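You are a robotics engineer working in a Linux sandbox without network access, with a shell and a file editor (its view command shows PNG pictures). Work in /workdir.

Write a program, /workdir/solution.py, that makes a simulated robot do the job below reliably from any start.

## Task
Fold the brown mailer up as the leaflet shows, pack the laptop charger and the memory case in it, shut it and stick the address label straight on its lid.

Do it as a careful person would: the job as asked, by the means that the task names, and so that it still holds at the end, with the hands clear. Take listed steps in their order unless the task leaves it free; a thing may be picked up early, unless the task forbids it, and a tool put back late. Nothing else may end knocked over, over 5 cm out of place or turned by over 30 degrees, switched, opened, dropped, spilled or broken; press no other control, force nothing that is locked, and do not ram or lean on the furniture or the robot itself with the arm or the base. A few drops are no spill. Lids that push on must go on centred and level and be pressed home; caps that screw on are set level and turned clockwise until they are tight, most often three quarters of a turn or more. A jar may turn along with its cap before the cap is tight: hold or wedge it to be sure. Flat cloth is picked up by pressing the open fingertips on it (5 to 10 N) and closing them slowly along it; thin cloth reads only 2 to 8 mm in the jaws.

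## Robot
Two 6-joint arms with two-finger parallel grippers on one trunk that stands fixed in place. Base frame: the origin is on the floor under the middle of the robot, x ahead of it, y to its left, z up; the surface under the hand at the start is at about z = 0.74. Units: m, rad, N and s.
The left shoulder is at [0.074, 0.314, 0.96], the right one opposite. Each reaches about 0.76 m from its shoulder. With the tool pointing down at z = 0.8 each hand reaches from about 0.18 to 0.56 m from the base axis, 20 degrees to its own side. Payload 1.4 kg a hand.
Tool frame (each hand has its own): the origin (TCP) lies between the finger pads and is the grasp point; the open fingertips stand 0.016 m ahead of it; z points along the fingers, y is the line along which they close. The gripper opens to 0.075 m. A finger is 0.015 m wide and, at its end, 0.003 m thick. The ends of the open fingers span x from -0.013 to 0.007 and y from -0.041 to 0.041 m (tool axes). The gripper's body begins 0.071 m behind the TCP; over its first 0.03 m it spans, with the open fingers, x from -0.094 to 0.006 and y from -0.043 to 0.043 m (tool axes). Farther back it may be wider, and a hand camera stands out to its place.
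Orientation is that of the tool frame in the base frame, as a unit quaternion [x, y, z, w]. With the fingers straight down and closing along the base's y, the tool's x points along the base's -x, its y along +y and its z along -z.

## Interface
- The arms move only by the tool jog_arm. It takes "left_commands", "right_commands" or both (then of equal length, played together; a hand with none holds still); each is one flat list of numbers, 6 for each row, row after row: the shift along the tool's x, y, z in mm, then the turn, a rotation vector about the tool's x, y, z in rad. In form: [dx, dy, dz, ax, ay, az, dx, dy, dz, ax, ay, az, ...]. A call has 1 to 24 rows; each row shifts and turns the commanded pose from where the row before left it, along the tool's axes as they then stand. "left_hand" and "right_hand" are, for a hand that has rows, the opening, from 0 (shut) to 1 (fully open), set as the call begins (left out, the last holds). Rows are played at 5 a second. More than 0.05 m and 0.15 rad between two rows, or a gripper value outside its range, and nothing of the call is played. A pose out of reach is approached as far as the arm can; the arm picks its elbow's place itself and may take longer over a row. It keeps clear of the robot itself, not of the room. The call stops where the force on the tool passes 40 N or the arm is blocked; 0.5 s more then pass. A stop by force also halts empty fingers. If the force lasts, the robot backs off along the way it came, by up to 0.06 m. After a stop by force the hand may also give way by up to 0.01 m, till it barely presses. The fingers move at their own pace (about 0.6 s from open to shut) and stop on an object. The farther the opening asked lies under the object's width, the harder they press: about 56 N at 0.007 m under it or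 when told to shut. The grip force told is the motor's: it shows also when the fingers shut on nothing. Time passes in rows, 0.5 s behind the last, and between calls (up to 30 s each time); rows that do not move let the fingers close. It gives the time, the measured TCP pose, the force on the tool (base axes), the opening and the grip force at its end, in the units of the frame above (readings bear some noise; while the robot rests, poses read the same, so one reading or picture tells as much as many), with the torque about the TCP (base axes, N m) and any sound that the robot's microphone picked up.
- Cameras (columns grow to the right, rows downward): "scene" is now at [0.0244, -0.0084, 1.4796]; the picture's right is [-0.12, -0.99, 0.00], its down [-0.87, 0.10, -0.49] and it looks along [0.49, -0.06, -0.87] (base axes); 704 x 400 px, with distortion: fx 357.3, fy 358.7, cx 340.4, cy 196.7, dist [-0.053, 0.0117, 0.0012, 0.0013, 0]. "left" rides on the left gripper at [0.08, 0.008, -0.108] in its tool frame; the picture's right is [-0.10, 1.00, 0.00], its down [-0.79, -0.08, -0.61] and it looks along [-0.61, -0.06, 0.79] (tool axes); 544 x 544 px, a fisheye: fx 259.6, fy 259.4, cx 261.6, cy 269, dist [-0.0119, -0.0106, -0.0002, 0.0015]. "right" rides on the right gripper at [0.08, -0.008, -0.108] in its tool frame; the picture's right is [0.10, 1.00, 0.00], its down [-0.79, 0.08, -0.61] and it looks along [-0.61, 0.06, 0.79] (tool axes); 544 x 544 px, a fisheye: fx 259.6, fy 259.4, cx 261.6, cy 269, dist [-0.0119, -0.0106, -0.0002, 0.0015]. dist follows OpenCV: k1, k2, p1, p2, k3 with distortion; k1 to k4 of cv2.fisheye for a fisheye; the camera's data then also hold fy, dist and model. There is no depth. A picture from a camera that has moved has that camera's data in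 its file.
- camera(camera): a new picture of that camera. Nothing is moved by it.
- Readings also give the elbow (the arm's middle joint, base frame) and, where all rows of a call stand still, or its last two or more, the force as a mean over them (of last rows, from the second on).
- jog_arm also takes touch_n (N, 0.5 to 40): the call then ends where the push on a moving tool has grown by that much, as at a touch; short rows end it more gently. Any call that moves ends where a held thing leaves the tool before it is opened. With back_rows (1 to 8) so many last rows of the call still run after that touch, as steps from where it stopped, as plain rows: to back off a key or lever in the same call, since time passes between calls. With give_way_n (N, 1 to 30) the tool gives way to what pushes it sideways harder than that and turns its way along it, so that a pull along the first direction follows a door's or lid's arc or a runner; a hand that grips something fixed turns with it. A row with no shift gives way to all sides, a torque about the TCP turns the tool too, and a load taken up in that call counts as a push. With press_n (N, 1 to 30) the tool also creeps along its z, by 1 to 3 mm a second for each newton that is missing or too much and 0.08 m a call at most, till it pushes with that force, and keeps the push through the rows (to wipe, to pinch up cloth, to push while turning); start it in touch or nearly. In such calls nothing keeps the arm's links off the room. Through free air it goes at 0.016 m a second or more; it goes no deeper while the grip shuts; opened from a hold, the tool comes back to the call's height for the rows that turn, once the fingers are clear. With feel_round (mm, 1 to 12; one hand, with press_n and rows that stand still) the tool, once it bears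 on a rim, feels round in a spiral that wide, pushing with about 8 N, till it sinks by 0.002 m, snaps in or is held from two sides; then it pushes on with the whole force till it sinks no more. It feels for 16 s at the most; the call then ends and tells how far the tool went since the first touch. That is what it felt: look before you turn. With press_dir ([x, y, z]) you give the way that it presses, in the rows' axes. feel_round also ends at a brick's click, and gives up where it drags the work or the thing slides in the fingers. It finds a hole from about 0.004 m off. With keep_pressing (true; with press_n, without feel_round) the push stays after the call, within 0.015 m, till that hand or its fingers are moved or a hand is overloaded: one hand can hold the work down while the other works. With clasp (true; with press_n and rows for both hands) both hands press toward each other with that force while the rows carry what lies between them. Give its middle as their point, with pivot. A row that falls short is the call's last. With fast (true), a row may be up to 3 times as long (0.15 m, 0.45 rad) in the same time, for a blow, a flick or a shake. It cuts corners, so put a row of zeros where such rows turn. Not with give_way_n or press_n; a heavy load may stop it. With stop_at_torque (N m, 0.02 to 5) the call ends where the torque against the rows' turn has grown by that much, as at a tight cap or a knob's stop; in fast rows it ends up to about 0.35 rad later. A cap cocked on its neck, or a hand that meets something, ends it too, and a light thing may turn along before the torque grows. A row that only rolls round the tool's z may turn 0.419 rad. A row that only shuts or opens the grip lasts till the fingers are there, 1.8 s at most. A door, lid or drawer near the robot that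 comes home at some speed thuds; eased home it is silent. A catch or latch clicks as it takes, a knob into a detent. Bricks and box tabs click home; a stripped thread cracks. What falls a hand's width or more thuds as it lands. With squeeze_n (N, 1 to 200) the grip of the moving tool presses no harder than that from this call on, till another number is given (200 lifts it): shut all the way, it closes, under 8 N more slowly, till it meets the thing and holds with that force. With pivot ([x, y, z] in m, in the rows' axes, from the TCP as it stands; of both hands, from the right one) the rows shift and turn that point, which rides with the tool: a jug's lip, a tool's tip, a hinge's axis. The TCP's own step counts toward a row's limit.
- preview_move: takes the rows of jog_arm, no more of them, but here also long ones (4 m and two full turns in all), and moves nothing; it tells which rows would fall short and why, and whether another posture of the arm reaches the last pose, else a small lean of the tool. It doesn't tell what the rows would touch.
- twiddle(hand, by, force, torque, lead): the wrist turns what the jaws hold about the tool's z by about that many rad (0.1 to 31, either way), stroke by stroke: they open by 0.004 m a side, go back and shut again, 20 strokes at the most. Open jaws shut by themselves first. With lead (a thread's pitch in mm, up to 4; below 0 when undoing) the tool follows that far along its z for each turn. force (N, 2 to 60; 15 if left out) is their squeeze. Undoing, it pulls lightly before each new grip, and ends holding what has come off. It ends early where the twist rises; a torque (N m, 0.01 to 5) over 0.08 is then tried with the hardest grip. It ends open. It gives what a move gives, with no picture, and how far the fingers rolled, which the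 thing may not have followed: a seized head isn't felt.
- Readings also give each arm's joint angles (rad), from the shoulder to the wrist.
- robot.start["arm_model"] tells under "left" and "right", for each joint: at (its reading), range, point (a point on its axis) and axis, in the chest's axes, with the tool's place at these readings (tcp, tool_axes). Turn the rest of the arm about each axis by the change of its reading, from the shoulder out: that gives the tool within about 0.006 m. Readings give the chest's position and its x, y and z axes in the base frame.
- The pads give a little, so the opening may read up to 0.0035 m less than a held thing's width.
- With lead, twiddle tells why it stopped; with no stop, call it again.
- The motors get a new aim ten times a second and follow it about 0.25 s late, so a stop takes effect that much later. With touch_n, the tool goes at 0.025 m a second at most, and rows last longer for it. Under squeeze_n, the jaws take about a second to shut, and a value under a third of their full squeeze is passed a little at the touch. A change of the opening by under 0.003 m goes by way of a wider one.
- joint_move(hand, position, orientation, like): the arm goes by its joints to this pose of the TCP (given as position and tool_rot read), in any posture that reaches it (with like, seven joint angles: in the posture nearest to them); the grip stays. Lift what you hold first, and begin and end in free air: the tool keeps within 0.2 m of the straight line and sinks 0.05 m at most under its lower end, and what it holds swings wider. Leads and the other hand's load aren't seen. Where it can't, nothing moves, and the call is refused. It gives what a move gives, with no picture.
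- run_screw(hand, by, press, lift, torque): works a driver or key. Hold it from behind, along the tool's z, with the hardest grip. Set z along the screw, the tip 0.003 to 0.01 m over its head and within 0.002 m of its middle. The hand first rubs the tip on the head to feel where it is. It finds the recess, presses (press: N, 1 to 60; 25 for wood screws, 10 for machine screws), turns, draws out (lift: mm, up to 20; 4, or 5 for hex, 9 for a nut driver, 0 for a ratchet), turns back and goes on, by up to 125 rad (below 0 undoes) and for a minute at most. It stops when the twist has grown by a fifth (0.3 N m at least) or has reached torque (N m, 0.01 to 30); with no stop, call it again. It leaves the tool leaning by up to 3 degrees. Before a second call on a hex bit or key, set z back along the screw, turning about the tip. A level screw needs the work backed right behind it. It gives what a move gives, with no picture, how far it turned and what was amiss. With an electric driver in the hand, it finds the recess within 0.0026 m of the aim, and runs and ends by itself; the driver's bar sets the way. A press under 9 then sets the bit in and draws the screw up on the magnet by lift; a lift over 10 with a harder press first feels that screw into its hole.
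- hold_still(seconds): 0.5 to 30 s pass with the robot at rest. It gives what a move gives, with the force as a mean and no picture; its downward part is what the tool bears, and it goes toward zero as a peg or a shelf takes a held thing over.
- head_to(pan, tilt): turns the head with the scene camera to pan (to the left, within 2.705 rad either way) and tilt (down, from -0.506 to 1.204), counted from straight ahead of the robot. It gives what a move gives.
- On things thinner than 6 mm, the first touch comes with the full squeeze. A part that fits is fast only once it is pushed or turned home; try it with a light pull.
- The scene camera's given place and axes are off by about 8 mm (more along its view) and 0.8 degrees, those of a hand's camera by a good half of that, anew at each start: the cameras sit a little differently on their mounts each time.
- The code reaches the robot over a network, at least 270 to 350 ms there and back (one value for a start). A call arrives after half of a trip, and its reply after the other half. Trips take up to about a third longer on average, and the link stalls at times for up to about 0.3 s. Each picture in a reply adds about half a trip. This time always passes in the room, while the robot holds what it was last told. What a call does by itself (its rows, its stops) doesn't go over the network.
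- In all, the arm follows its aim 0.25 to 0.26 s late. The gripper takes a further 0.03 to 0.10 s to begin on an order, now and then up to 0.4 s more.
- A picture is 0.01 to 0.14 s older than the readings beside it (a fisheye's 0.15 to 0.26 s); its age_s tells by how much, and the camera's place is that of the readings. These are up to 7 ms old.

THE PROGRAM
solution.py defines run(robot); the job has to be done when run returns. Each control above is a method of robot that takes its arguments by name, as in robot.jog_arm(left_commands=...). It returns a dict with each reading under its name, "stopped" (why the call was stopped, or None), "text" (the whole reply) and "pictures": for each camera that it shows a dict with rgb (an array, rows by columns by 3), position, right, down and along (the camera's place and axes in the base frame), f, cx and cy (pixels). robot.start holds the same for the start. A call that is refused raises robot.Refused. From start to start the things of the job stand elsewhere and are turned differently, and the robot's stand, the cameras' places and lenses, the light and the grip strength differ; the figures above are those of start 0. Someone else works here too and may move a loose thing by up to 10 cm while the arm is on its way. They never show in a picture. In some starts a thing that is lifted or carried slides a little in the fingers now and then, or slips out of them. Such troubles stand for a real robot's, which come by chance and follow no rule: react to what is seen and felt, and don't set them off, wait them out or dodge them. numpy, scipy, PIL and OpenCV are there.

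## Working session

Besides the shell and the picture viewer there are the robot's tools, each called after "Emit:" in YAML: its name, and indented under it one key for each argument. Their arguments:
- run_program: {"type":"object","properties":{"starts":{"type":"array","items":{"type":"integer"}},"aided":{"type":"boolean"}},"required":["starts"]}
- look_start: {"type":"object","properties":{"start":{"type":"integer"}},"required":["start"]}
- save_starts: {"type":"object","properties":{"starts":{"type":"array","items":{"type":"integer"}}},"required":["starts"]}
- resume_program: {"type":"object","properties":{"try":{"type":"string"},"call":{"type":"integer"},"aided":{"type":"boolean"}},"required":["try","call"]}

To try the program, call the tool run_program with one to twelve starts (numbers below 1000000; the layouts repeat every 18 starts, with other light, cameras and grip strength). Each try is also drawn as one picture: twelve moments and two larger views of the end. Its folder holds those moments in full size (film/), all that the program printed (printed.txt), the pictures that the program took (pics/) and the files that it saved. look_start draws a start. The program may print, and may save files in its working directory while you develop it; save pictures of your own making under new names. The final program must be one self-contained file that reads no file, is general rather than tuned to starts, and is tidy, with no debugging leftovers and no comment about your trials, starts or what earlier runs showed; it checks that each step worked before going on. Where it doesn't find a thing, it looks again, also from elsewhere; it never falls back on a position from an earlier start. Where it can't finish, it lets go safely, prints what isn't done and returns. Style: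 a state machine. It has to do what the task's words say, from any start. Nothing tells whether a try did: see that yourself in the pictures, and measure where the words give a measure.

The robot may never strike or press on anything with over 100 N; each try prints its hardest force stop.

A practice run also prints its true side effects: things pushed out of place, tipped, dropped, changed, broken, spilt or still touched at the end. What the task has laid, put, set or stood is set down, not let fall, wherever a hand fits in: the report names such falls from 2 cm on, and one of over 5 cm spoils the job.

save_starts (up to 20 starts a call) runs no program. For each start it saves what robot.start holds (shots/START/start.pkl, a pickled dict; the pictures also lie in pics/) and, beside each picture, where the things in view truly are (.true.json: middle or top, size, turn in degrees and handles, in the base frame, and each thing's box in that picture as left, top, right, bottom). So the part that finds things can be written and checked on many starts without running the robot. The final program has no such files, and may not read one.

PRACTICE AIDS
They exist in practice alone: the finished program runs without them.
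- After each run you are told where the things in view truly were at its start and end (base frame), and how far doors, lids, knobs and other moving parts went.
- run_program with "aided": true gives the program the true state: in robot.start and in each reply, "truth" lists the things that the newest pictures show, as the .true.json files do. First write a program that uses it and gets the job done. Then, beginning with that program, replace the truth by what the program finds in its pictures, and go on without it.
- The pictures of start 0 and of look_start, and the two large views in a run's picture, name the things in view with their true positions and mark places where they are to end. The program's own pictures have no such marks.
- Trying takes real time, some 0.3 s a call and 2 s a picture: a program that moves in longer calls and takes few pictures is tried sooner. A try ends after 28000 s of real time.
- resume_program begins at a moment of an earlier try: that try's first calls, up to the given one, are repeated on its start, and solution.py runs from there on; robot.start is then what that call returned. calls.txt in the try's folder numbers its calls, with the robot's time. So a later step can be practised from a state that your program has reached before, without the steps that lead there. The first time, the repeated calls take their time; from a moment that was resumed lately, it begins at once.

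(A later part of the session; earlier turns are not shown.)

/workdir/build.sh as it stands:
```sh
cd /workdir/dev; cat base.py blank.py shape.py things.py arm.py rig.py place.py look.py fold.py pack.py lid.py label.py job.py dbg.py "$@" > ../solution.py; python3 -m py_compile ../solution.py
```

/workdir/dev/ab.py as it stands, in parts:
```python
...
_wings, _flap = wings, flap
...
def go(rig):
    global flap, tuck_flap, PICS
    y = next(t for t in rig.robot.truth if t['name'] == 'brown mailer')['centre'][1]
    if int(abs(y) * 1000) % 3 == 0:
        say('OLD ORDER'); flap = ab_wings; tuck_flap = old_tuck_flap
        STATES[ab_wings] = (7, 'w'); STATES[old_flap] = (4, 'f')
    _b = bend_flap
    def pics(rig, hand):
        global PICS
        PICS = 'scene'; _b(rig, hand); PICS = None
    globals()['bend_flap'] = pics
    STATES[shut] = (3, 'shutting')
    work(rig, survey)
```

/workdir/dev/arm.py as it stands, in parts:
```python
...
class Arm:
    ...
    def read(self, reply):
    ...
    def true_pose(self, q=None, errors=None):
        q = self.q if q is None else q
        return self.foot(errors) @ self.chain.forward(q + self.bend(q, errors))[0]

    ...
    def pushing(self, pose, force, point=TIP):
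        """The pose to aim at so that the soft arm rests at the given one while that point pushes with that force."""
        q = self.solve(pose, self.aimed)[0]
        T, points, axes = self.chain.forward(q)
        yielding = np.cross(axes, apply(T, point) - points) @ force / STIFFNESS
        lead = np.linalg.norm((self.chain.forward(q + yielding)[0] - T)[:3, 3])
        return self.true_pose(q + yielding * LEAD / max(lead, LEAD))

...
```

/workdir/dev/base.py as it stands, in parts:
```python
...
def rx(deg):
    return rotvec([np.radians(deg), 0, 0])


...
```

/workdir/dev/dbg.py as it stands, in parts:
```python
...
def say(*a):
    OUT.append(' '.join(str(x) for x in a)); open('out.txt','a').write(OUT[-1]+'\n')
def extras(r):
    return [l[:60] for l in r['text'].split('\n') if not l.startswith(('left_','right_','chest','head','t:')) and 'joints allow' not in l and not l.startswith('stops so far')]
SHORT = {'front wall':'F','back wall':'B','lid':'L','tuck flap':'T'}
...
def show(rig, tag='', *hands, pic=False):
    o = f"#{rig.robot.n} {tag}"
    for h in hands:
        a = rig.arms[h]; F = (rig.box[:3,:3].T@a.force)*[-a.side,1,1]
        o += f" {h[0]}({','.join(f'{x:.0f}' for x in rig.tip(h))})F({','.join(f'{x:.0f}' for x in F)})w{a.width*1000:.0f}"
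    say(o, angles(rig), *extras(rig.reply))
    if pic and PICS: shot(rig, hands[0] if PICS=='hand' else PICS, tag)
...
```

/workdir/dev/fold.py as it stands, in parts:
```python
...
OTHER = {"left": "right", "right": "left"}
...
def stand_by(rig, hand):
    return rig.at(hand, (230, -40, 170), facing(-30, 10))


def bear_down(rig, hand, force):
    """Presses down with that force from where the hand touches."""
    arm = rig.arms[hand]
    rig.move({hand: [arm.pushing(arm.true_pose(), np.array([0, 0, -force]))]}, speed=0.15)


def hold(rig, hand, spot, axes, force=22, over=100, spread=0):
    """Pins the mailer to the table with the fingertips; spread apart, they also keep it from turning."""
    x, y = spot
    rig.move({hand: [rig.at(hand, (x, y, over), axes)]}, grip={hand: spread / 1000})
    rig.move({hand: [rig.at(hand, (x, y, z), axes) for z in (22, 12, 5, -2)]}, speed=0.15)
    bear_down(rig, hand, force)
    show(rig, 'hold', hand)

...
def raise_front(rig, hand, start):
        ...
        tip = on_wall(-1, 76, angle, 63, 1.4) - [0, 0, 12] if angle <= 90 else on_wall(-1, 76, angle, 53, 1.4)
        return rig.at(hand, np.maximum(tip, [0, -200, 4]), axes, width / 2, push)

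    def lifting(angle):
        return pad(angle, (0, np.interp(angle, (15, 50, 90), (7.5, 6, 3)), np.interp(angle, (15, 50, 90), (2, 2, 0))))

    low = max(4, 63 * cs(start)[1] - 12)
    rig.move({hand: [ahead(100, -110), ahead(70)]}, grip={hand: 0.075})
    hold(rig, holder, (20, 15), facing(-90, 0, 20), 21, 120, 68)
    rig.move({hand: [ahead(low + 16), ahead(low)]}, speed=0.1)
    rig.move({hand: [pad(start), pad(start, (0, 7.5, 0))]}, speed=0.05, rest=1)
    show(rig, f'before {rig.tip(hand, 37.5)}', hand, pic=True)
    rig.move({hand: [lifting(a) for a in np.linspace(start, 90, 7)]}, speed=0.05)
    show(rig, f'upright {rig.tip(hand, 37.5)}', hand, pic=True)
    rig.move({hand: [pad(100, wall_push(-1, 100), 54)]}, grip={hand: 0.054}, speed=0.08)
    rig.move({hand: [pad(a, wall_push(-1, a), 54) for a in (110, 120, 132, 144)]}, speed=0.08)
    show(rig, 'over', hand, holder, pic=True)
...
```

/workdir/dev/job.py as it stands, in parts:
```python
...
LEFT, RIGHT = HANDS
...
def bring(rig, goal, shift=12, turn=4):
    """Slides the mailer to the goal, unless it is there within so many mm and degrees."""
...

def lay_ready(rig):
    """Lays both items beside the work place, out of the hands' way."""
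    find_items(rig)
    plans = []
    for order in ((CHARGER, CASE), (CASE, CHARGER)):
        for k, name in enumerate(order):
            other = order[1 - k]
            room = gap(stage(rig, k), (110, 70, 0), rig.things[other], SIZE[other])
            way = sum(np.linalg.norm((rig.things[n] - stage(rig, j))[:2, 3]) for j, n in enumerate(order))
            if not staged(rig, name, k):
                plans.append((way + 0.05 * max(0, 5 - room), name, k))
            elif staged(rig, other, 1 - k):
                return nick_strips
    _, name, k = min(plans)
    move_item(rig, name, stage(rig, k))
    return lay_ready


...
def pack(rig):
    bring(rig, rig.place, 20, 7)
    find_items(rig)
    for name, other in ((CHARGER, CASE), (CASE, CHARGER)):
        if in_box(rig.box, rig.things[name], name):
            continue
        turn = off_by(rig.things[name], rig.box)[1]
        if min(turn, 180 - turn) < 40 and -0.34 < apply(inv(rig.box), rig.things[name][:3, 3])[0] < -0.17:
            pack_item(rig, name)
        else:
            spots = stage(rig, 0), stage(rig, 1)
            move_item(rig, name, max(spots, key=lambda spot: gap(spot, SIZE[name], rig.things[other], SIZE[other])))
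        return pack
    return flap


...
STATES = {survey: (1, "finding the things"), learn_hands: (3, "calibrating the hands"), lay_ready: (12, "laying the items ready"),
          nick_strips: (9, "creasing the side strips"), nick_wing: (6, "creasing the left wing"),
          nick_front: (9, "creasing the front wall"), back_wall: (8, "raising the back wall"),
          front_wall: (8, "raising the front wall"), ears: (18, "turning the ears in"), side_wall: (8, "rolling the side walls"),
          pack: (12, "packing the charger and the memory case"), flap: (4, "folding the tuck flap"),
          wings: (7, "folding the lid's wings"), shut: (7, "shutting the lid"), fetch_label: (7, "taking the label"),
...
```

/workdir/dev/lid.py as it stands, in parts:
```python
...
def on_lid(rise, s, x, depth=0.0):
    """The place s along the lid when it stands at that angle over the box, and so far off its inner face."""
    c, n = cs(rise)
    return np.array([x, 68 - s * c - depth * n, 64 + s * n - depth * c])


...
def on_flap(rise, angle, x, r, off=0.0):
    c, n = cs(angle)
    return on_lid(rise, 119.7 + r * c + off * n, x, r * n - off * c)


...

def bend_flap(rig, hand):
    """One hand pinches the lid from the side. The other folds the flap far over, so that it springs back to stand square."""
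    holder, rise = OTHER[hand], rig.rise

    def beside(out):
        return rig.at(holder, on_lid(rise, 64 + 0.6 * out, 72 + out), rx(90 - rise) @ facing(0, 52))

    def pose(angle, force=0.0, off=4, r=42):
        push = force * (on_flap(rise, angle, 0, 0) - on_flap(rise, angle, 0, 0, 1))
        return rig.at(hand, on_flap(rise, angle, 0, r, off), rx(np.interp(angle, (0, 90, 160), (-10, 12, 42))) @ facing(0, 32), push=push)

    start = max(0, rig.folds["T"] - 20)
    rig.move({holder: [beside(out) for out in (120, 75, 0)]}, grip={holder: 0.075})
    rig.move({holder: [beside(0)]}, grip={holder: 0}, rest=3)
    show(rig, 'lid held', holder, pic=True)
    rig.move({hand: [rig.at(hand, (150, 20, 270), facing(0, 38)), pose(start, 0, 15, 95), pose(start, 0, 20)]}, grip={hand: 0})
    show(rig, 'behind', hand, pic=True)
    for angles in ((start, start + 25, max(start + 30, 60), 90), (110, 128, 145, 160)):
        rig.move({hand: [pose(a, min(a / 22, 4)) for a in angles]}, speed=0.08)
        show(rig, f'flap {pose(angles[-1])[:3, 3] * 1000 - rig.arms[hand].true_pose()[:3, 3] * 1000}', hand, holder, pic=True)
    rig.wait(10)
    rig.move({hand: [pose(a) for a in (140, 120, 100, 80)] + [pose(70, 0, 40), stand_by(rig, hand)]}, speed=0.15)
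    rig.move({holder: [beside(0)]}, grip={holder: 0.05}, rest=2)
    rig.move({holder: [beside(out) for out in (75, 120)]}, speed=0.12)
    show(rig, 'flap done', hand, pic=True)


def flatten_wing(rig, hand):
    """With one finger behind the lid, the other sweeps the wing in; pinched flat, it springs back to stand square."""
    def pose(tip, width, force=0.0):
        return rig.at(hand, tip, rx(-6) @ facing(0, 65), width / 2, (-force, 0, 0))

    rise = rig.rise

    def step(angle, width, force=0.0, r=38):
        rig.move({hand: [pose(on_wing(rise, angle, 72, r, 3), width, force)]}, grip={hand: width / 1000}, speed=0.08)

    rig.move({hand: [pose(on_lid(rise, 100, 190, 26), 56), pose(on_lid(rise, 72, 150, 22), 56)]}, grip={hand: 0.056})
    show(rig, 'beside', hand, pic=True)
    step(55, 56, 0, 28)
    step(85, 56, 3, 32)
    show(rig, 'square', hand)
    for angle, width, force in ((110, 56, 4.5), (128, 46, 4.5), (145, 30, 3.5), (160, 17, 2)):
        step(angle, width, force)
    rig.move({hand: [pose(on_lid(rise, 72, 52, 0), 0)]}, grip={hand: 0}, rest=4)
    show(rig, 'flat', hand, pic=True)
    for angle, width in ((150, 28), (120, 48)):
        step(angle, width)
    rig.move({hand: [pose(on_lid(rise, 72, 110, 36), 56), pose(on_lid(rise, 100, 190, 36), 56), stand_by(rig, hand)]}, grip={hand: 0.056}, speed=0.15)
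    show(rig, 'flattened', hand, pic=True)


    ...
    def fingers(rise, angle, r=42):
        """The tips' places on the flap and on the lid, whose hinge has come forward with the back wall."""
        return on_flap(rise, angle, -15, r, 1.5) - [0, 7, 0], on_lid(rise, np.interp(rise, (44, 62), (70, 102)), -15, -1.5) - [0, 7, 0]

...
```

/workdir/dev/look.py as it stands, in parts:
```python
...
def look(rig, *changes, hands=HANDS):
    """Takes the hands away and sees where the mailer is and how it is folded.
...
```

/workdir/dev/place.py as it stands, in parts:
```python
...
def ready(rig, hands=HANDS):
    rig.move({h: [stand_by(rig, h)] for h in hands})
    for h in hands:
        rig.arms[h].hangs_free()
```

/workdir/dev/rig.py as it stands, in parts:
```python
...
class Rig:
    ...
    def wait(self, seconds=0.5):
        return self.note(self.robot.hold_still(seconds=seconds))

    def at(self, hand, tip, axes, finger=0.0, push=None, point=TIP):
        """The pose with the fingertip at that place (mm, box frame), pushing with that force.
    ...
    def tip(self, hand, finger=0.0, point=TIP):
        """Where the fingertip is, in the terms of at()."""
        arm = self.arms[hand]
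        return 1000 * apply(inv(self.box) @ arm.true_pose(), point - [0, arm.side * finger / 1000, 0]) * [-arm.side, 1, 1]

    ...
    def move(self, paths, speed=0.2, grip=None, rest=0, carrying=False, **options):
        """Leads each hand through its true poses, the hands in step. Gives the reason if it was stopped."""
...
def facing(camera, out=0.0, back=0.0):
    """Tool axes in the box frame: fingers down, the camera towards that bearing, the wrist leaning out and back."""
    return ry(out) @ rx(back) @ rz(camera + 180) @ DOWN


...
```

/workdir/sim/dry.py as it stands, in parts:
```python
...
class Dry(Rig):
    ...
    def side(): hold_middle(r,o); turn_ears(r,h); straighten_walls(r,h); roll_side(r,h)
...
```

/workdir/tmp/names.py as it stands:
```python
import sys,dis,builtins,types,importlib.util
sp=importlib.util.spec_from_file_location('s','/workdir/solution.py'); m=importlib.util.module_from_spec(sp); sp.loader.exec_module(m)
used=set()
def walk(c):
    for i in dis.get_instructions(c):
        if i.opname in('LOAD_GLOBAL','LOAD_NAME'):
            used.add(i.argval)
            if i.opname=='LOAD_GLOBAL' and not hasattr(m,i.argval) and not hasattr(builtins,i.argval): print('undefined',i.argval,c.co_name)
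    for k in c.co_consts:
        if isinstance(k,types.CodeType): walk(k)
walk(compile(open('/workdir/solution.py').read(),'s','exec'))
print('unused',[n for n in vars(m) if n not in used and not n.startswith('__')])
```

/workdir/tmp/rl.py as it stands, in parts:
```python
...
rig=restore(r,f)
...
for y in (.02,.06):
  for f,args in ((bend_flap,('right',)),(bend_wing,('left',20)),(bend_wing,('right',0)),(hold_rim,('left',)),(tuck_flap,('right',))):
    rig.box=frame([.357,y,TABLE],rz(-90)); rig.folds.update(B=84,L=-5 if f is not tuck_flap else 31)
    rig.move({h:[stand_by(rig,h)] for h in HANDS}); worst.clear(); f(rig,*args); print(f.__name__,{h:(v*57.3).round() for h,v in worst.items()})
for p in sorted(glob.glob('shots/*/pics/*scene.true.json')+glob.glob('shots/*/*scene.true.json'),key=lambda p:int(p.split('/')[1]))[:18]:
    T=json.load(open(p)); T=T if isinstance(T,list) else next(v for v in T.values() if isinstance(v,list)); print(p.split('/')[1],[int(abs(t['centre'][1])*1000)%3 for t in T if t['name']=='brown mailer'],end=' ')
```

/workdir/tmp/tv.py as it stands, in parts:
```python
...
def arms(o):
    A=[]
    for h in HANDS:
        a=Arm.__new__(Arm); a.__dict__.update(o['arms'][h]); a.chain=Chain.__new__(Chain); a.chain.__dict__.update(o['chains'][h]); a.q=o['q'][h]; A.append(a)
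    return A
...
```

```bash
cd /workdir && python3 - <<'E'
import re
p='dev/fold.py'; s=open(p).read()
s=s.replace('''def bear_down(rig, hand, force):
    """Presses down with that force from where the hand touches."""
    arm = rig.arms[hand]
    rig.move({hand: [arm.pushing(arm.true_pose(), np.array([0, 0, -force]))]}, speed=0.15)


def hold(rig, hand, spot, axes, force=22, over=100, spread=0):
    """Pins the mailer to the table with the fingertips; spread apart, they also keep it from turning."""
    x, y = spot
    rig.move({hand: [rig.at(hand, (x, y, over), axes)]}, grip={hand: spread / 1000})
    rig.move({hand: [rig.at(hand, (x, y, z), axes) for z in (22, 12, 5, -2)]}, speed=0.15)
    bear_down(rig, hand, force)
''','''def bear_down(rig, hand, force, pull=0):
    """Presses down with that force from where the hand touches, and then pulls towards the mailer's front."""
    arm = rig.arms[hand]
    pushes = [(0, 0, -force), (0, -pull, -force)][:1 + (pull > 0)]
    rig.move({hand: [arm.pushing(arm.true_pose(), rig.box[:3, :3] @ push) for push in pushes]}, speed=0.15)


def hold(rig, hand, spot, axes, force=22, over=100, pull=0):
    """Pins the mailer to the table with the shut fingertips."""
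    x, y = spot
    rig.move({hand: [rig.at(hand, (x, y, over), axes)]}, grip={hand: 0})
    rig.move({hand: [rig.at(hand, (x, y, z), axes) for z in (22, 12, 5, -2)]}, speed=0.15)
    bear_down(rig, hand, force, pull)
''')
s=s.replace("hold(rig, holder, (20, 15), facing(-90, 0, 20), 21, 120, 68)","hold(rig, holder, (8, 15), facing(-90, 18, 20), 21, 120, 4.5)")
open(p,'w').write(s)
p='dev/lid.py'; s=open(p).read()
a=s.index('def bend_flap'); b=s.index('def flatten_wing')
s=s[:a]+'''def beside_lid(rig, hand, out):
    return rig.at(hand, on_lid(rig.rise, 64 + 0.6 * out, 72 + out), rx(90 - rig.rise) @ facing(0, 52))


def hold_lid(rig, hand):
    """Pinches the lid from the side. Tells whether the card is between the fingers."""
    rig.move({hand: [beside_lid(rig, hand, out) for out in (120, 75, 0)]}, grip={hand: 0.075})
    rig.move({hand: [beside_lid(rig, hand, 0)]}, grip={hand: 0}, rest=3)
    show(rig, 'lid held', hand, pic=True)


def release_lid(rig, hand):
    rig.move({hand: [beside_lid(rig, hand, 0)]}, grip={hand: 0.06}, rest=2)
    rig.move({hand: [beside_lid(rig, hand, out) for out in (75, 120)]}, speed=0.12)


def bend_flap(rig, hand, start):
    """Pinches the flap and turns it about its crease."""
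    rise = rig.rise

    def pose(angle, r=28):
        return rig.at(hand, on_flap(rise, angle, 50 + 0.8 * (r - 28), r), rx(max(90 - rise + angle, -8)) @ facing(0, 48))

    rig.move({hand: [rig.at(hand, (170, 0, 260), facing(0, 40)), pose(start, 85), pose(start)]}, grip={hand: 0.075})
    rig.move({hand: [pose(start)]}, grip={hand: 0}, rest=3)
    show(rig, 'flap held', hand, pic=True)
    rig.move({hand: [pose(a) for a in np.linspace(start, 118, 10)]}, speed=0.1)
    show(rig, 'flap bent', hand, OTHER[hand], pic=True)
    rig.move({hand: [pose(a) for a in (100, 85, 70, 56)]}, speed=0.1)
    rig.move({hand: [pose(56)]}, grip={hand: 0.04}, rest=1)
    rig.move({hand: [pose(56, 85), rig.at(hand, (80, 40, 280), facing(0, 35))]})
    show(rig, 'flap done', hand, OTHER[hand])


def flatten_flap(rig, hand):
    """With one finger behind the lid, the other sweeps the flap down; pinched flat, it springs back to stand square."""
    rise = rig.rise

    def pose(tip, width, push=None):
        return rig.at(hand, tip, rx(-8) @ facing(0, 35), width / 2, push)

    def step(angle, width, force=0.0, r=42):
        push = force * (on_lid(rise, 0, 0) - on_lid(rise, 1, 0))
        rig.move({hand: [pose(on_flap(rise, angle, 25, r, 3), width, push)]}, grip={hand: width / 1000}, speed=0.08)
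        show(rig, f'flap {angle} {rig.tip(hand, width / 2) - on_flap(rise, angle, 25, r, 3)}', hand, OTHER[hand], pic=angle in (110, 145))

    over = pose(on_lid(rise, 185, 35, 38), 62)
    rig.move({hand: [rig.at(hand, (80, 40, 280), facing(0, 35)), over]}, grip={hand: 0.062})
    show(rig, 'over', hand, pic=True)
    for angle, width, force in ((55, 62, 0), (85, 62, 4), (110, 60, 6), (128, 48, 6), (145, 32, 5), (160, 18, 3)):
        step(angle, width, force)
    rig.move({hand: [pose(on_lid(rise, 82, 25), 0)]}, grip={hand: 0}, rest=4)
    show(rig, 'flat', hand, OTHER[hand], pic=True)
    rig.wait(5)
    for angle, width in ((150, 30), (120, 54), (92, 62)):
        step(angle, width)
    rig.move({hand: [over, rig.at(hand, (150, 0, 260), facing(0, 35)), stand_by(rig, hand)]}, speed=0.15)
    show(rig, 'flattened', hand, pic=True)


'''+s[b:]
s=s.replace('"""Pinches the lid from the side. Tells whether the card is between the fingers."""','"""Pinches the lid from the side."""')
open(p,'w').write(s)
p='dev/job.py'; s=open(p).read()
s=s.replace('''    ready(rig)
    bend_flap(rig, RIGHT)
    look(rig, dict(T=(0, 110), L=(-20, 10)))
''','''    bring(rig, rig.place, 20, 7)
    ready(rig)
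    hold_lid(rig, LEFT)
    if rig.folds["T"] < 40:
        bend_flap(rig, RIGHT, rig.folds["T"])
    flatten_flap(rig, RIGHT)
    release_lid(rig, LEFT)
    look(rig, dict(T=(0, 115), L=(-20, 20)))
''')
open(p,'w').write(s)
p='dev/ab.py'; s=open(p).read()
s=s.replace('''    _b = bend_flap
    def pics(rig, hand):
        global PICS
        PICS = 'scene'; _b(rig, hand); PICS = None
    globals()['bend_flap'] = pics
''','''    def wrap(name):
        f = globals()[name]
        def pics(*a):
            global PICS
            PICS = 'scene'; f(*a); PICS = None
        globals()[name] = pics
    wrap('flatten_flap'); wrap('tuck_flap')
    _bf = flatten_flap
    def fallback(rig):
        if rig.tries[flap] > 2 and rig.folds['T'] > 36:
            say('FALLBACK'); globals()['tuck_flap'] = old_tuck_flap; return wings
        return _flap(rig)
    if flap is _flap:
        flap = fallback; STATES[fallback] = (4, 'f')
''')
open(p,'w').write(s)
p='dev/dbg.py'; s=open(p).read()
s=s.replace("return [l[:60] for l","return [l.replace('approached as far as the arm can','')[:110] for l")
open(p,'w').write(s)
p='tmp/rl.py'; s=open(p).read()
s=s.replace("((bend_flap,('right',)),","((hold_lid,('left',)),(bend_flap,('right',0)),(flatten_flap,('right',)),").replace("L=-5 if","L=-9 if")
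s=s[:s.index('for p in sorted(glob')]
open(p,'w').write(s)
E
grep -n "spread\|hold(rig" dev/{place,fold,lid,label,pack,look,job}.py | cut -c1-160; ./build.sh ab.py && python3 tmp/names.py; python3 tmp/rl.py
```

```text
dev/fold.py:24:def hold(rig, hand, spot, axes, force=22, over=100, pull=0):
dev/fold.py:86:    hold(rig, holder, (40, -36), facing(0, 0, 28), 26)
dev/fold.py:125:    hold(rig, holder, (8, 15), facing(-90, 18, 20), 21, 120, 4.5)
dev/fold.py:142:    hold(rig, hand, (15, 5), facing(-90, 18, 18), 22, 120)
dev/label.py:119:    """One hand holds the lid. Lane by lane, the other's fingertips press on the label's middle and spread to its edges."""
dev/look.py:22:def settle_camera(rig, picture, spread):
dev/look.py:23:    """Fits the scene camera's seat to the flat blank, whose place is known within the spread (mm, mm, degrees)."""
dev/look.py:28:    scale = np.r_[[0.006] * 3, [0.01] * 3, spread]
unused ['os', 'run']
MISS left 0 4 [ -2.8  39.8  66.4  85.7  40.2 -91.6]
hold_lid {'left': array([145.,  76.,  64.,   2.,  36.,  26.])}
MISS right 8 6 [ 39.3  26.7 154.  -85.7  81.7 -94.6]
MISS right 9 15 [  38.6   29.   153.5  -85.7   80.1 -103.9]
bend_flap {'right': array([134.,  74.,  21.,   2.,  40.,  14.])}
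MISS right 1 14 [ 25.1  48.5  34.4  85.8  48.1 -72.4]
MISS right 0 4 [ 27.4  47.6  34.4  80.8  55.8 -59.5]
flatten_flap {'right': array([142.,  67.,  32.,   2.,  46.,  46.])}
bend_wing {'left': array([132.,  79.,  48.,  28.,  48.,  55.])}
bend_wing {'right': array([127.,  81.,  51.,  15.,  43.,  30.])}
hold_rim {'left': array([159.,  88.,  31.,  31.,  37.,  57.])}
tuck_flap {'right': array([117.,  88.,  53.,  27.,  65.,  72.]), 'left': array([160.,  90.,  63.,  13.,  79.,  69.])}
MISS left 0 7 [ -8.   38.2  68.5  85.7  41.8 -95.3]
hold_lid {'left': array([140.,  75.,  66.,   2.,  36.,  23.])}
MISS right 8 4 [ 45.5  31.1 147.6 -85.7  88.  -93.9]
MISS right 9 13 [  45.2   33.3  147.1  -85.7   87.5 -102.8]
bend_flap {'right': array([127.,  72.,  27.,   2.,  41.,  15.])}
MISS right 1 6 [ 31.4  48.2  34.4  73.9  56.6 -53.3]
MISS right 0 6 [ 31.4  48.2  34.4  73.9  56.6 -53.3]
flatten_flap {'right': array([138.,  65.,  32.,   7.,  55.,  54.])}
bend_wing {'left': array([137.,  78.,  44.,  25.,  47.,  46.])}
bend_wing {'right': array([124.,  84.,  54.,  21.,  43.,  38.])}
hold_rim {'left': array([153.,  88.,  33.,  29.,  34.,  43.])}
tuck_flap {'right': array([114.,  83.,  57.,  25.,  66.,  76.]), 'left': array([152.,  90.,  62.,  11.,  79.,  60.])}
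```

```bash
cd /workdir && python3 - <<'E'
p='dev/lid.py'; s=open(p).read()
s=s.replace("np.linspace(start, 118, 10)","np.linspace(start, rise + 4, 10)")
s=s.replace('''    def pose(tip, width, push=None):
        return rig.at(hand, tip, rx(-8) @ facing(0, 35), width / 2, push)
''','''    def pose(tip, width, push=None, lean=-8):
        return rig.at(hand, tip, rx(lean) @ facing(0, 35), width / 2, push)
''')
s=s.replace("on_lid(rise, 0, 0) - on_lid(rise, 1, 0))","on_lid(rise, 0, 0) - on_lid(rise, 1, 0, 0.2))")
s=s.replace("over = pose(on_lid(rise, 185, 35, 38), 62)","over = pose(on_lid(rise, 176, 35, 42), 62, lean=3)")
open(p,'w').write(s)
E
./build.sh ab.py && python3 tmp/rl.py | grep -B2 flap
```

```text
hold_lid {'left': array([145.,  76.,  64.,   2.,  36.,  26.])}
MISS right 9 9 [ 39.3  27.4 153.9 -85.7  81.6 -97.4]
bend_flap {'right': array([134.,  74.,  21.,   2.,  40.,  21.])}
flatten_flap {'right': array([143.,  67.,  35.,   9.,  54.,  47.])}
--
bend_wing {'right': array([127.,  81.,  51.,  15.,  43.,  30.])}
hold_rim {'left': array([159.,  88.,  31.,  31.,  37.,  57.])}
tuck_flap {'right': array([117.,  88.,  53.,  27.,  65.,  72.]), 'left': array([160.,  90.,  63.,  13.,  79.,  69.])}
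--
hold_lid {'left': array([140.,  75.,  66.,   2.,  36.,  23.])}
MISS right 9 7 [ 45.6  31.8 147.5 -85.7  88.1 -96.7]
bend_flap {'right': array([127.,  72.,  27.,   2.,  41.,  21.])}
flatten_flap {'right': array([138.,  65.,  32.,  14.,  55.,  54.])}
--
bend_wing {'right': array([124.,  84.,  54.,  21.,  43.,  38.])}
hold_rim {'left': array([153.,  88.,  33.,  29.,  34.,  43.])}
tuck_flap {'right': array([114.,  83.,  57.,  25.,  66.,  76.]), 'left': array([152.,  90.,  62.,  11.,  79.,  60.])}
```

Emit:
run_program:
  starts: [18,21,23,24,25,26,28,30,31,33,34,35]
  aided: true

```text
start 18: the program ran to its end; ended at 931 s after 409 calls; force stops 0; side effects: none; picture: runs/075_start18/film.png
truly, at the start (base frame, m): brown mailer middle [0.357, 0.085, 0.741], turned -102.0 degrees; laptop charger middle [0.408, 0.353, 0.751], turned -169.0 degrees; brown mailer inside top [0.361, 0.084, 0.743], turned -102.0 degrees; memory case middle [0.593, 0.279, 0.748], turned -109.0 degrees; address label middle [0.578, -0.356, 0.815], turned -89.0 degrees; yellow plug middle [0.268, 0.625, 0.746], turned -90.0 degrees; red plug middle [0.269, 0.515, 0.745], turned -90.0 degrees; orange plug middle [0.27, 0.68, 0.744], turned -90.0 degrees; brown mailer right front ear middle [0.241, -0.015, 0.741], turned to -0.0 degrees (shut 90.0, open 0.0); brown mailer right wall top middle [0.322, -0.076, 0.741], turned to 0.0 degrees (shut 90.0, open 0.0); brown mailer right inner wall middle [0.314, -0.109, 0.741], turned to 0.0 degrees (shut 90.0, open 0.0); brown mailer right outer wall middle [0.329, -0.042, 0.741], turned to 0.0 degrees (shut 90.0, open 0.0); yellow lead middle [0.42, 0.625, 0.743]; red lead middle [0.42, 0.515, 0.743]; orange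 lead middle [0.42, 0.678, 0.743]; brown mailer right back ear middle [0.42, -0.054, 0.741], turned to 0.0 degrees (shut 90.0, open 0.0)
truly, at the end (base frame, m): brown mailer middle [0.362, 0.028, 0.741], turned -93.0 degrees; laptop charger middle [0.389, 0.045, 0.754], turned 85.0 degrees; brown mailer inside top [0.366, 0.028, 0.743], turned -93.0 degrees; memory case middle [0.339, -0.003, 0.751], turned -90.0 degrees; address label middle [0.578, -0.356, 0.815], turned -89.0 degrees; red plug middle [0.269, 0.515, 0.745], turned -90.0 degrees; red lead middle [0.42, 0.515, 0.743]; new keyboard middle [0.41, -0.565, 0.751], turned 0.0 degrees; yellow plug middle [0.268, 0.625, 0.746], turned -90.0 degrees; brown mailer left lid wing middle [0.429, 0.134, 0.865], turned to 12.9 degrees (shut 90.0, open 0.0); yellow lead middle [0.42, 0.625, 0.743]; orange plug middle [0.27, 0.68, 0.744], turned -90.0 degrees; brown mailer left wall top middle [0.368, 0.123, 0.805], turned to 80.7 degrees (shut 90.0, open 0.0); brown mailer left front ear middle [0.331, 0.126, 0.774], turned to 89.5 degrees (shut 90.0, open 0.0); brown mailer left outer wall middle [0.368, 0.127, 0.773], turned to 89.6 degrees (shut 90.0, open 0.0); brown mailer right lid wing middle [0.421, -0.086, 0.865], turned to 0.0 degrees (shut 90.0, open 0.0)
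truly, parts that move: brown mailer right front ear turns from 90 (shut) to 0 (open) degrees: -0 at the start, -11.7 to 161.8 on the way, 89.5 at the end; brown mailer right wall top turns from 90 (shut) to 0 (open) degrees: 0 at the start, -0.3 to 83.2 on the way, 79.7 at the end; brown mailer right inner wall turns from 90 (shut) to 0 (open) degrees: 0 at the start, 0 to 110.1 on the way, 99.5 at the end; brown mailer right outer wall turns from 90 (shut) to 0 (open) degrees: 0 at the start, -0.2 to 90.4 on the way, 89.6 at the end; brown mailer right back ear turns from 90 (shut) to 0 (open) degrees: 0 at the start, -0.9 to 153.8 on the way, 89.5 at the end; brown mailer left inner wall turns from 90 (shut) to 0 (open) degrees: 0 at the start, 0 to 125.5 on the way, 98.5 at the end; brown mailer left front ear turns from 90 (shut) to 0 (open) degrees: -0 at the start, -11.7 to 156.6 on the way, 89.5 at the end; brown mailer left wall top turns from 90 (shut) to 0 (open) degrees: 0 at the start, -1.4 to 81.8 on the way, 80.7 at the end
Stopped: f does not succeed. Not done: f.

start 21: the program ran to its end; ended at 1024 s after 454 calls; force stops 0; side effects: none; picture: runs/075_start21/film.png
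truly, at the start (base frame, m): brown mailer middle [0.324, -0.01, 0.741], turned -95.0 degrees; laptop charger middle [0.433, 0.318, 0.751], turned 170.0 degrees; brown mailer inside top [0.328, -0.01, 0.743], turned -95.0 degrees; memory case middle [0.579, 0.231, 0.748], turned -113.0 degrees; address label middle [0.456, -0.393, 0.815], turned -114.0 degrees; brown mailer right outer wall middle [0.313, -0.139, 0.741], turned to 0.0 degrees (shut 90.0, open 0.0); brown mailer right wall top middle [0.31, -0.174, 0.741], turned to 0.0 degrees (shut 90.0, open 0.0); brown mailer right inner wall middle [0.308, -0.208, 0.741], turned to 0.0 degrees (shut 90.0, open 0.0); brown mailer right front ear middle [0.222, -0.125, 0.741], turned to -0.0 degrees (shut 90.0, open 0.0); brown mailer right back ear middle [0.405, -0.139, 0.741], turned to 0.0 degrees (shut 90.0, open 0.0); brown mailer left outer wall middle [0.334, 0.12, 0.741], turned to 0.0 degrees (shut 90.0, open 0.0); brown mailer left wall top middle [0.337, 0.154, 0.741], turned to 0.0 degrees (shut 90.0, open 0.0); brown mailer left front ear middle [0.242, 0.119, 0.741], turned to -0.0 degrees (shut 90.0, open 0.0); brown mailer left inner wall middle [0.339, 0.189, 0.741], turned to 0.0 degrees (shut 90.0, open 0.0); brown mailer front wall middle [0.231, -0.002, 0.741], turned to 0.0 degrees (shut 90.0, open 0.0); brown mailer back wall middle [0.416, -0.017, 0.741], turned to -0.0 degrees (shut 90.0, open 0.0)
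truly, at the end (base frame, m): brown mailer middle [0.352, 0.024, 0.741], turned -90.0 degrees; laptop charger middle [0.381, 0.025, 0.754], turned 100.0 degrees; brown mailer inside top [0.356, 0.024, 0.743], turned -90.0 degrees; memory case middle [0.329, -0.018, 0.751], turned 95.0 degrees; address label middle [0.456, -0.393, 0.815], turned -114.0 degrees; red plug middle [0.269, 0.515, 0.745], turned -90.0 degrees; label feeder middle [0.48, -0.404, 0.777], turned -114.0 degrees; red lead middle [0.42, 0.515, 0.743]; new keyboard middle [0.41, -0.565, 0.751], turned 0.0 degrees; yellow plug middle [0.268, 0.625, 0.746], turned -90.0 degrees; brown mailer left lid wing middle [0.417, 0.133, 0.865], turned to 7.7 degrees (shut 90.0, open 0.0); yellow lead middle [0.42, 0.625, 0.743]; orange plug middle [0.27, 0.68, 0.744], turned -90.0 degrees; brown mailer left wall top middle [0.353, 0.119, 0.805], turned to 80.1 degrees (shut 90.0, open 0.0); brown mailer left front ear middle [0.316, 0.119, 0.774], turned to 89.5 degrees (shut 90.0, open 0.0); brown mailer left outer wall middle [0.353, 0.122, 0.773], turned to 89.6 degrees (shut 90.0, open 0.0)
truly, parts that move: brown mailer right outer wall turns from 90 (shut) to 0 (open) degrees: 0 at the start, -0.2 to 90.7 on the way, 89.6 at the end; brown mailer right wall top turns from 90 (shut) to 0 (open) degrees: 0 at the start, -0.2 to 83.1 on the way, 79.6 at the end; brown mailer right inner wall turns from 90 (shut) to 0 (open) degrees: 0 at the start, 0 to 109.8 on the way, 99.6 at the end; brown mailer right front ear turns from 90 (shut) to 0 (open) degrees: -0 at the start, -11.3 to 162.4 on the way, 89.5 at the end; brown mailer right back ear turns from 90 (shut) to 0 (open) degrees: 0 at the start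, -0.8 to 158.3 on the way, 89.5 at the end; brown mailer left outer wall turns from 90 (shut) to 0 (open) degrees: 0 at the start, -0.1 to 91.1 on the way, 89.6 at the end; brown mailer left wall top turns from 90 (shut) to 0 (open) degrees: 0 at the start, -1.2 to 82.2 on the way, 80.1 at the end; brown mailer left front ear turns from 90 (shut) to 0 (open) degrees: -0 at the start, -11.3 to 157.8 on the way, 89.5 at the end
Stopped: f does not succeed. Not done: f.

start 23: the program ran to its end; ended at 1033 s after 458 calls; force stops 1, the hardest at 40 N; side effects: none; picture: runs/075_start23/film.png
truly, at the start (base frame, m): brown mailer middle [0.313, 0.056, 0.741], turned -111.0 degrees; laptop charger middle [0.483, 0.305, 0.751], turned 129.0 degrees; brown mailer inside top [0.316, 0.055, 0.743], turned -111.0 degrees; memory case middle [0.296, 0.442, 0.748], turned 133.0 degrees; address label middle [0.527, -0.374, 0.815], turned -65.0 degrees; brown mailer left wall top middle [0.372, 0.21, 0.741], turned to 0.0 degrees (shut 90.0, open 0.0); brown mailer left front ear middle [0.271, 0.203, 0.741], turned to -0.0 degrees (shut 90.0, open 0.0); brown mailer left outer wall middle [0.359, 0.178, 0.741], turned to 0.0 degrees (shut 90.0, open 0.0); brown mailer left inner wall middle [0.384, 0.242, 0.741], turned to 0.0 degrees (shut 90.0, open 0.0); brown mailer right outer wall middle [0.266, -0.065, 0.741], turned to 0.0 degrees (shut 90.0, open 0.0); brown mailer right wall top middle [0.254, -0.098, 0.741], turned to 0.0 degrees (shut 90.0, open 0.0); brown mailer left back ear middle [0.442, 0.138, 0.741], turned to 0.0 degrees (shut 90.0, open 0.0); brown mailer right front ear middle [0.183, -0.025, 0.741], turned to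 -0.0 degrees (shut 90.0, open 0.0); brown mailer right back ear middle [0.354, -0.091, 0.741], turned to 0.0 degrees (shut 90.0, open 0.0); brown mailer right inner wall middle [0.241, -0.13, 0.741], turned to 0.0 degrees (shut 90.0, open 0.0); brown mailer front wall middle [0.226, 0.089, 0.741], turned to 0.0 degrees (shut 90.0, open 0.0)
truly, at the end (base frame, m): brown mailer middle [0.361, 0.027, 0.741], turned -89.0 degrees; laptop charger middle [0.394, 0.045, 0.754], turned 96.0 degrees; brown mailer inside top [0.365, 0.027, 0.743], turned -89.0 degrees; memory case middle [0.356, -0.012, 0.751], turned 108.0 degrees; address label middle [0.527, -0.374, 0.815], turned -65.0 degrees; red plug middle [0.269, 0.515, 0.745], turned -90.0 degrees; red lead middle [0.42, 0.515, 0.743]; new keyboard middle [0.41, -0.565, 0.751], turned 0.0 degrees; yellow plug middle [0.268, 0.625, 0.746], turned -90.0 degrees; brown mailer left lid wing middle [0.429, 0.138, 0.865], turned to 12.2 degrees (shut 90.0, open 0.0); label feeder middle [0.551, -0.363, 0.777], turned -65.0 degrees; yellow lead middle [0.42, 0.625, 0.743]; brown mailer left wall top middle [0.359, 0.122, 0.805], turned to 79.3 degrees (shut 90.0, open 0.0); brown mailer left front ear middle [0.321, 0.121, 0.774], turned to 89.5 degrees (shut 90.0, open 0.0); brown mailer left outer wall middle [0.359, 0.125, 0.773], turned to 89.6 degrees (shut 90.0, open 0.0); brown mailer left inner wall middle [0.359, 0.118, 0.775], turned to 99.9 degrees (shut 90.0, open 0.0)
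truly, parts that move: brown mailer left wall top turns from 90 (shut) to 0 (open) degrees: 0 at the start, -0.1 to 80.5 on the way, 79.3 at the end; brown mailer left front ear turns from 90 (shut) to 0 (open) degrees: -0 at the start, -10.6 to 159 on the way, 89.5 at the end; brown mailer left outer wall turns from 90 (shut) to 0 (open) degrees: 0 at the start, -0.2 to 91.3 on the way, 89.6 at the end; brown mailer left inner wall turns from 90 (shut) to 0 (open) degrees: 0 at the start, 0 to 120.7 on the way, 99.9 at the end; brown mailer right outer wall turns from 90 (shut) to 0 (open) degrees: 0 at the start, -0.2 to 90.4 on the way, 89.6 at the end; brown mailer right wall top turns from 90 (shut) to 0 (open) degrees: 0 at the start, -1.1 to 82.5 on the way, 80.5 at the end; brown mailer left back ear turns from 90 (shut) to 0 (open) degrees: 0 at the start, -10.5 to 149.8 on the way, 89.5 at the end; brown mailer right front ear turns from 90 (shut) to 0 (open) degrees: -0 at the start, -10.6 to 157.7 on the way, 89.5 at the end
Stopped: f does not succeed. Not done: f.

start 24: the program ran to its end; ended at 1048 s after 456 calls; force stops 0; side effects: none; picture: runs/075_start24/film.png
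truly, at the start (base frame, m): brown mailer middle [0.33, 0.011, 0.741], turned -59.0 degrees; laptop charger middle [0.321, 0.405, 0.751], turned -98.0 degrees; brown mailer inside top [0.333, 0.013, 0.743], turned -59.0 degrees; memory case middle [0.512, 0.415, 0.748], turned -2.0 degrees; address label middle [0.458, -0.285, 0.815], turned -122.0 degrees; brown mailer right front ear middle [0.314, -0.142, 0.741], turned to -0.0 degrees (shut 90.0, open 0.0); brown mailer right outer wall middle [0.397, -0.101, 0.741], turned to 0.0 degrees (shut 90.0, open 0.0); brown mailer front wall middle [0.25, -0.037, 0.741], turned to 0.0 degrees (shut 90.0, open 0.0); brown mailer right wall top middle [0.415, -0.131, 0.741], turned to 0.0 degrees (shut 90.0, open 0.0); brown mailer left inner wall middle [0.227, 0.181, 0.741], turned to 0.0 degrees (shut 90.0, open 0.0); brown mailer left back ear middle [0.345, 0.163, 0.741], turned to 0.0 degrees (shut 90.0, open 0.0); brown mailer left wall top middle [0.245, 0.152, 0.741], turned to 0.0 degrees (shut 90.0, open 0.0); brown mailer right inner wall middle [0.433, -0.16, 0.741], turned to 0.0 degrees (shut 90.0, open 0.0); brown mailer left outer wall middle [0.263, 0.122, 0.741], turned to 0.0 degrees (shut 90.0, open 0.0); brown mailer right back ear middle [0.472, -0.047, 0.741], turned to 0.0 degrees (shut 90.0, open 0.0); brown mailer left lid wing middle [0.432, 0.201, 0.741], turned to 0.0 degrees (shut 90.0, open 0.0)
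truly, at the end (base frame, m): brown mailer middle [0.345, 0.059, 0.741], turned -90.0 degrees; laptop charger middle [0.37, 0.078, 0.754], turned 92.0 degrees; brown mailer inside top [0.349, 0.059, 0.743], turned -90.0 degrees; memory case middle [0.323, 0.021, 0.751], turned -85.0 degrees; address label middle [0.458, -0.285, 0.815], turned -122.0 degrees; new keyboard middle [0.36, -0.515, 0.751], turned 0.0 degrees; red plug middle [0.219, 0.565, 0.745], turned -90.0 degrees; red lead middle [0.37, 0.565, 0.743]; brown mailer left lid wing middle [0.415, 0.17, 0.865], turned to 12.6 degrees (shut 90.0, open 0.0); label feeder middle [0.48, -0.299, 0.777], turned -122.0 degrees; brown mailer left wall top middle [0.344, 0.155, 0.805], turned to 78.7 degrees (shut 90.0, open 0.0); retaining cap middle [0.381, -0.646, 0.767], turned -90.0 degrees; brown mailer left front ear middle [0.306, 0.154, 0.774], turned to 89.5 degrees (shut 90.0, open 0.0); brown mailer left outer wall middle [0.344, 0.158, 0.773], turned to 89.6 degrees (shut 90.0, open 0.0); brown mailer left inner wall middle [0.344, 0.151, 0.775], turned to 100.5 degrees (shut 90.0, open 0.0); brown mailer left back ear middle [0.381, 0.155, 0.775], turned to 89.5 degrees (shut 90.0, open 0.0)
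truly, parts that move: brown mailer right front ear turns from 90 (shut) to 0 (open) degrees: -0 at the start, -12.1 to 165.7 on the way, 89.5 at the end; brown mailer right outer wall turns from 90 (shut) to 0 (open) degrees: 0 at the start, -0.3 to 90.6 on the way, 89.6 at the end; brown mailer front wall turns from 90 (shut) to 0 (open) degrees: 0 at the start, 0 to 140.7 on the way, 84 at the end; brown mailer right wall top turns from 90 (shut) to 0 (open) degrees: 0 at the start, -1.1 to 80.7 on the way, 79 at the end; brown mailer left inner wall turns from 90 (shut) to 0 (open) degrees: 0 at the start, 0 to 126.4 on the way, 100.5 at the end; brown mailer left back ear turns from 90 (shut) to 0 (open) degrees: 0 at the start, -16.5 to 151.8 on the way, 89.5 at the end; brown mailer left wall top turns from 90 (shut) to 0 (open) degrees: 0 at the start, -2.3 to 80.3 on the way, 78.7 at the end; brown mailer right inner wall turns from 90 (shut) to 0 (open) degrees: 0 at the start, 0 to 131.9 on the way, 100.2 at the end
Stopped: f does not succeed. Not done: f.

start 25: the program ran to its end; ended at 1075 s after 474 calls; force stops 0; side effects: none; picture: runs/075_start25/film.png
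truly, at the start (base frame, m): brown mailer middle [0.314, -0.12, 0.741], turned -119.0 degrees; laptop charger middle [0.405, 0.26, 0.751], turned 109.0 degrees; brown mailer inside top [0.317, -0.122, 0.743], turned -119.0 degrees; memory case middle [0.301, 0.26, 0.748], turned 20.0 degrees; address label middle [0.322, -0.479, 0.815], turned -105.0 degrees; brown mailer left front ear middle [0.293, 0.031, 0.741], turned to -0.0 degrees (shut 90.0, open 0.0); brown mailer left inner wall middle [0.41, 0.054, 0.741], turned to 0.0 degrees (shut 90.0, open 0.0); brown mailer left wall top middle [0.393, 0.024, 0.741], turned to 0.0 degrees (shut 90.0, open 0.0); brown mailer left outer wall middle [0.376, -0.007, 0.741], turned to 0.0 degrees (shut 90.0, open 0.0); brown mailer right outer wall middle [0.251, -0.234, 0.741], turned to 0.0 degrees (shut 90.0, open 0.0); brown mailer right wall top middle [0.234, -0.265, 0.741], turned to 0.0 degrees (shut 90.0, open 0.0); brown mailer right front ear middle [0.174, -0.183, 0.741], turned to -0.0 degrees (shut 90.0, open 0.0); brown mailer front wall middle [0.232, -0.075, 0.741], turned to 0.0 degrees (shut 90.0, open 0.0); brown mailer right back ear middle [0.335, -0.272, 0.741], turned to 0.0 degrees (shut 90.0, open 0.0); brown mailer back wall middle [0.395, -0.165, 0.741], turned to -0.0 degrees (shut 90.0, open 0.0); brown mailer left back ear middle [0.453, -0.058, 0.741], turned to 0.0 degrees (shut 90.0, open 0.0)
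truly, at the end (base frame, m): memory case middle [0.435, -0.011, 0.751], turned -64.0 degrees; address label middle [0.452, 0.011, 0.804], turned -65.0 degrees; label feeder middle [0.347, -0.486, 0.777], turned -105.0 degrees; red plug middle [0.219, 0.415, 0.745], turned -90.0 degrees; red lead middle [0.37, 0.415, 0.743]; yellow plug middle [0.218, 0.525, 0.746], turned -90.0 degrees; yellow lead middle [0.37, 0.525, 0.743]; orange plug middle [0.22, 0.58, 0.744], turned -90.0 degrees; orange lead middle [0.37, 0.578, 0.743]; red plug middle [0.522, 0.415, 0.745], turned -90.0 degrees; yellow plug middle [0.522, 0.525, 0.746], turned -90.0 degrees; new keyboard middle [0.36, -0.665, 0.751], turned 0.0 degrees; orange plug middle [0.52, 0.58, 0.744], turned -90.0 degrees; brown mailer left wall top middle [0.406, 0.111, 0.805], turned to 78.1 degrees (shut 90.0, open 0.0); brown mailer left outer wall middle [0.405, 0.114, 0.773], turned to 89.7 degrees (shut 90.0, open 0.0); brown mailer left inner wall middle [0.408, 0.107, 0.775], turned to 101.1 degrees (shut 90.0, open 0.0)
truly, parts that move: brown mailer left front ear turns from 90 (shut) to 0 (open) degrees: -0 at the start, -8.9 to 158.5 on the way, 89.5 at the end; brown mailer left inner wall turns from 90 (shut) to 0 (open) degrees: 0 at the start, 0 to 122.1 on the way, 101.1 at the end; brown mailer left wall top turns from 90 (shut) to 0 (open) degrees: 0 at the start, -1.2 to 80.2 on the way, 78.1 at the end; brown mailer left outer wall turns from 90 (shut) to 0 (open) degrees: 0 at the start, -0.1 to 91.3 on the way, 89.7 at the end; brown mailer right outer wall turns from 90 (shut) to 0 (open) degrees: 0 at the start, -0.1 to 90.9 on the way, 89.7 at the end; brown mailer right wall top turns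 from 90 (shut) to 0 (open) degrees: 0 at the start, -1.3 to 81 on the way, 77.9 at the end; brown mailer right front ear turns from 90 (shut) to 0 (open) degrees: -0 at the start, -8.9 to 163.9 on the way, 89.5 at the end; brown mailer front wall turns from 90 (shut) to 0 (open) degrees: 0 at the start, 0 to 139.1 on the way, 83.8 at the end
The mailer is folded, packed, shut and labelled.

start 26: the program ran to its end; ended at 1005 s after 433 calls; force stops 0; side effects: none; picture: runs/075_start26/film.png
truly, at the start (base frame, m): brown mailer middle [0.374, -0.097, 0.741], turned -117.0 degrees; laptop charger middle [0.419, 0.242, 0.751], turned -92.0 degrees; brown mailer inside top [0.377, -0.099, 0.743], turned -117.0 degrees; memory case middle [0.614, 0.098, 0.748], turned -122.0 degrees; address label middle [0.533, -0.454, 0.815], turned -59.0 degrees; brown mailer right back ear middle [0.4, -0.247, 0.741], turned to 0.0 degrees (shut 90.0, open 0.0); brown mailer right wall top middle [0.299, -0.243, 0.741], turned to 0.0 degrees (shut 90.0, open 0.0); brown mailer right inner wall middle [0.283, -0.274, 0.741], turned to 0.0 degrees (shut 90.0, open 0.0); brown mailer right outer wall middle [0.314, -0.212, 0.741], turned to 0.0 degrees (shut 90.0, open 0.0); brown mailer right lid wing middle [0.488, -0.279, 0.741], turned to 0.0 degrees (shut 90.0, open 0.0); red plug middle [0.319, 0.415, 0.745], turned -90.0 degrees; brown mailer back wall middle [0.457, -0.139, 0.741], turned to -0.0 degrees (shut 90.0, open 0.0); yellow plug middle [0.318, 0.525, 0.746], turned -90.0 degrees; brown mailer right front ear middle [0.236, -0.164, 0.741], turned to -0.0 degrees (shut 90.0, open 0.0); brown mailer lid middle [0.538, -0.181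, 0.741], turned to -0.0 degrees (shut 90.0, open 0.0); orange plug middle [0.32, 0.58, 0.744], turned -90.0 degrees
truly, at the end (base frame, m): brown mailer middle [0.377, 0.025, 0.741], turned -96.0 degrees; laptop charger middle [0.41, 0.042, 0.754], turned 84.0 degrees; brown mailer inside top [0.381, 0.024, 0.743], turned -96.0 degrees; memory case middle [0.354, -0.007, 0.751], turned -93.0 degrees; address label middle [0.533, -0.454, 0.815], turned -59.0 degrees; red plug middle [0.319, 0.415, 0.745], turned -90.0 degrees; yellow plug middle [0.318, 0.525, 0.746], turned -90.0 degrees; orange plug middle [0.32, 0.58, 0.744], turned -90.0 degrees; red lead middle [0.47, 0.415, 0.743]; yellow lead middle [0.47, 0.525, 0.743]; label feeder middle [0.555, -0.441, 0.777], turned -59.0 degrees; orange lead middle [0.47, 0.578, 0.743]; brown mailer left lid wing middle [0.444, 0.129, 0.865], turned to 12.9 degrees (shut 90.0, open 0.0); brown mailer left wall top middle [0.386, 0.12, 0.805], turned to 80.5 degrees (shut 90.0, open 0.0); brown mailer left front ear middle [0.349, 0.123, 0.774], turned to 89.5 degrees (shut 90.0, open 0.0); brown mailer right lid wing middle [0.427, -0.091, 0.865], turned to -0.3 degrees (shut 90.0, open 0.0)
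truly, parts that move: brown mailer right back ear turns from 90 (shut) to 0 (open) degrees: 0 at the start, -0.9 to 157.9 on the way, 89.5 at the end; brown mailer right wall top turns from 90 (shut) to 0 (open) degrees: 0 at the start, -1.2 to 81.2 on the way, 79.5 at the end; brown mailer right inner wall turns from 90 (shut) to 0 (open) degrees: 0 at the start, 0 to 128.5 on the way, 99.8 at the end; brown mailer right outer wall turns from 90 (shut) to 0 (open) degrees: 0 at the start, -0.2 to 90.5 on the way, 89.6 at the end; brown mailer right lid wing turns from 90 (shut) to 0 (open) degrees: 0 at the start, -0.4 to 0.1 on the way, -0.3 at the end; brown mailer back wall turns from 90 (shut) to 0 (open) degrees: -0 at the start, -0.1 to 140.5 on the way, 85.7 at the end; brown mailer right front ear turns from 90 (shut) to 0 (open) degrees: -0 at the start, -13.3 to 160.7 on the way, 89.5 at the end; brown mailer lid turns from 90 (shut) to 0 (open) degrees: -0 at the start, -20.5 to 27.6 on the way, 8.6 at the end
Stopped: f does not succeed. Not done: f.

start 28: the program ran to its end; ended at 963 s after 421 calls; force stops 0; side effects: none; picture: runs/075_start28/film.png
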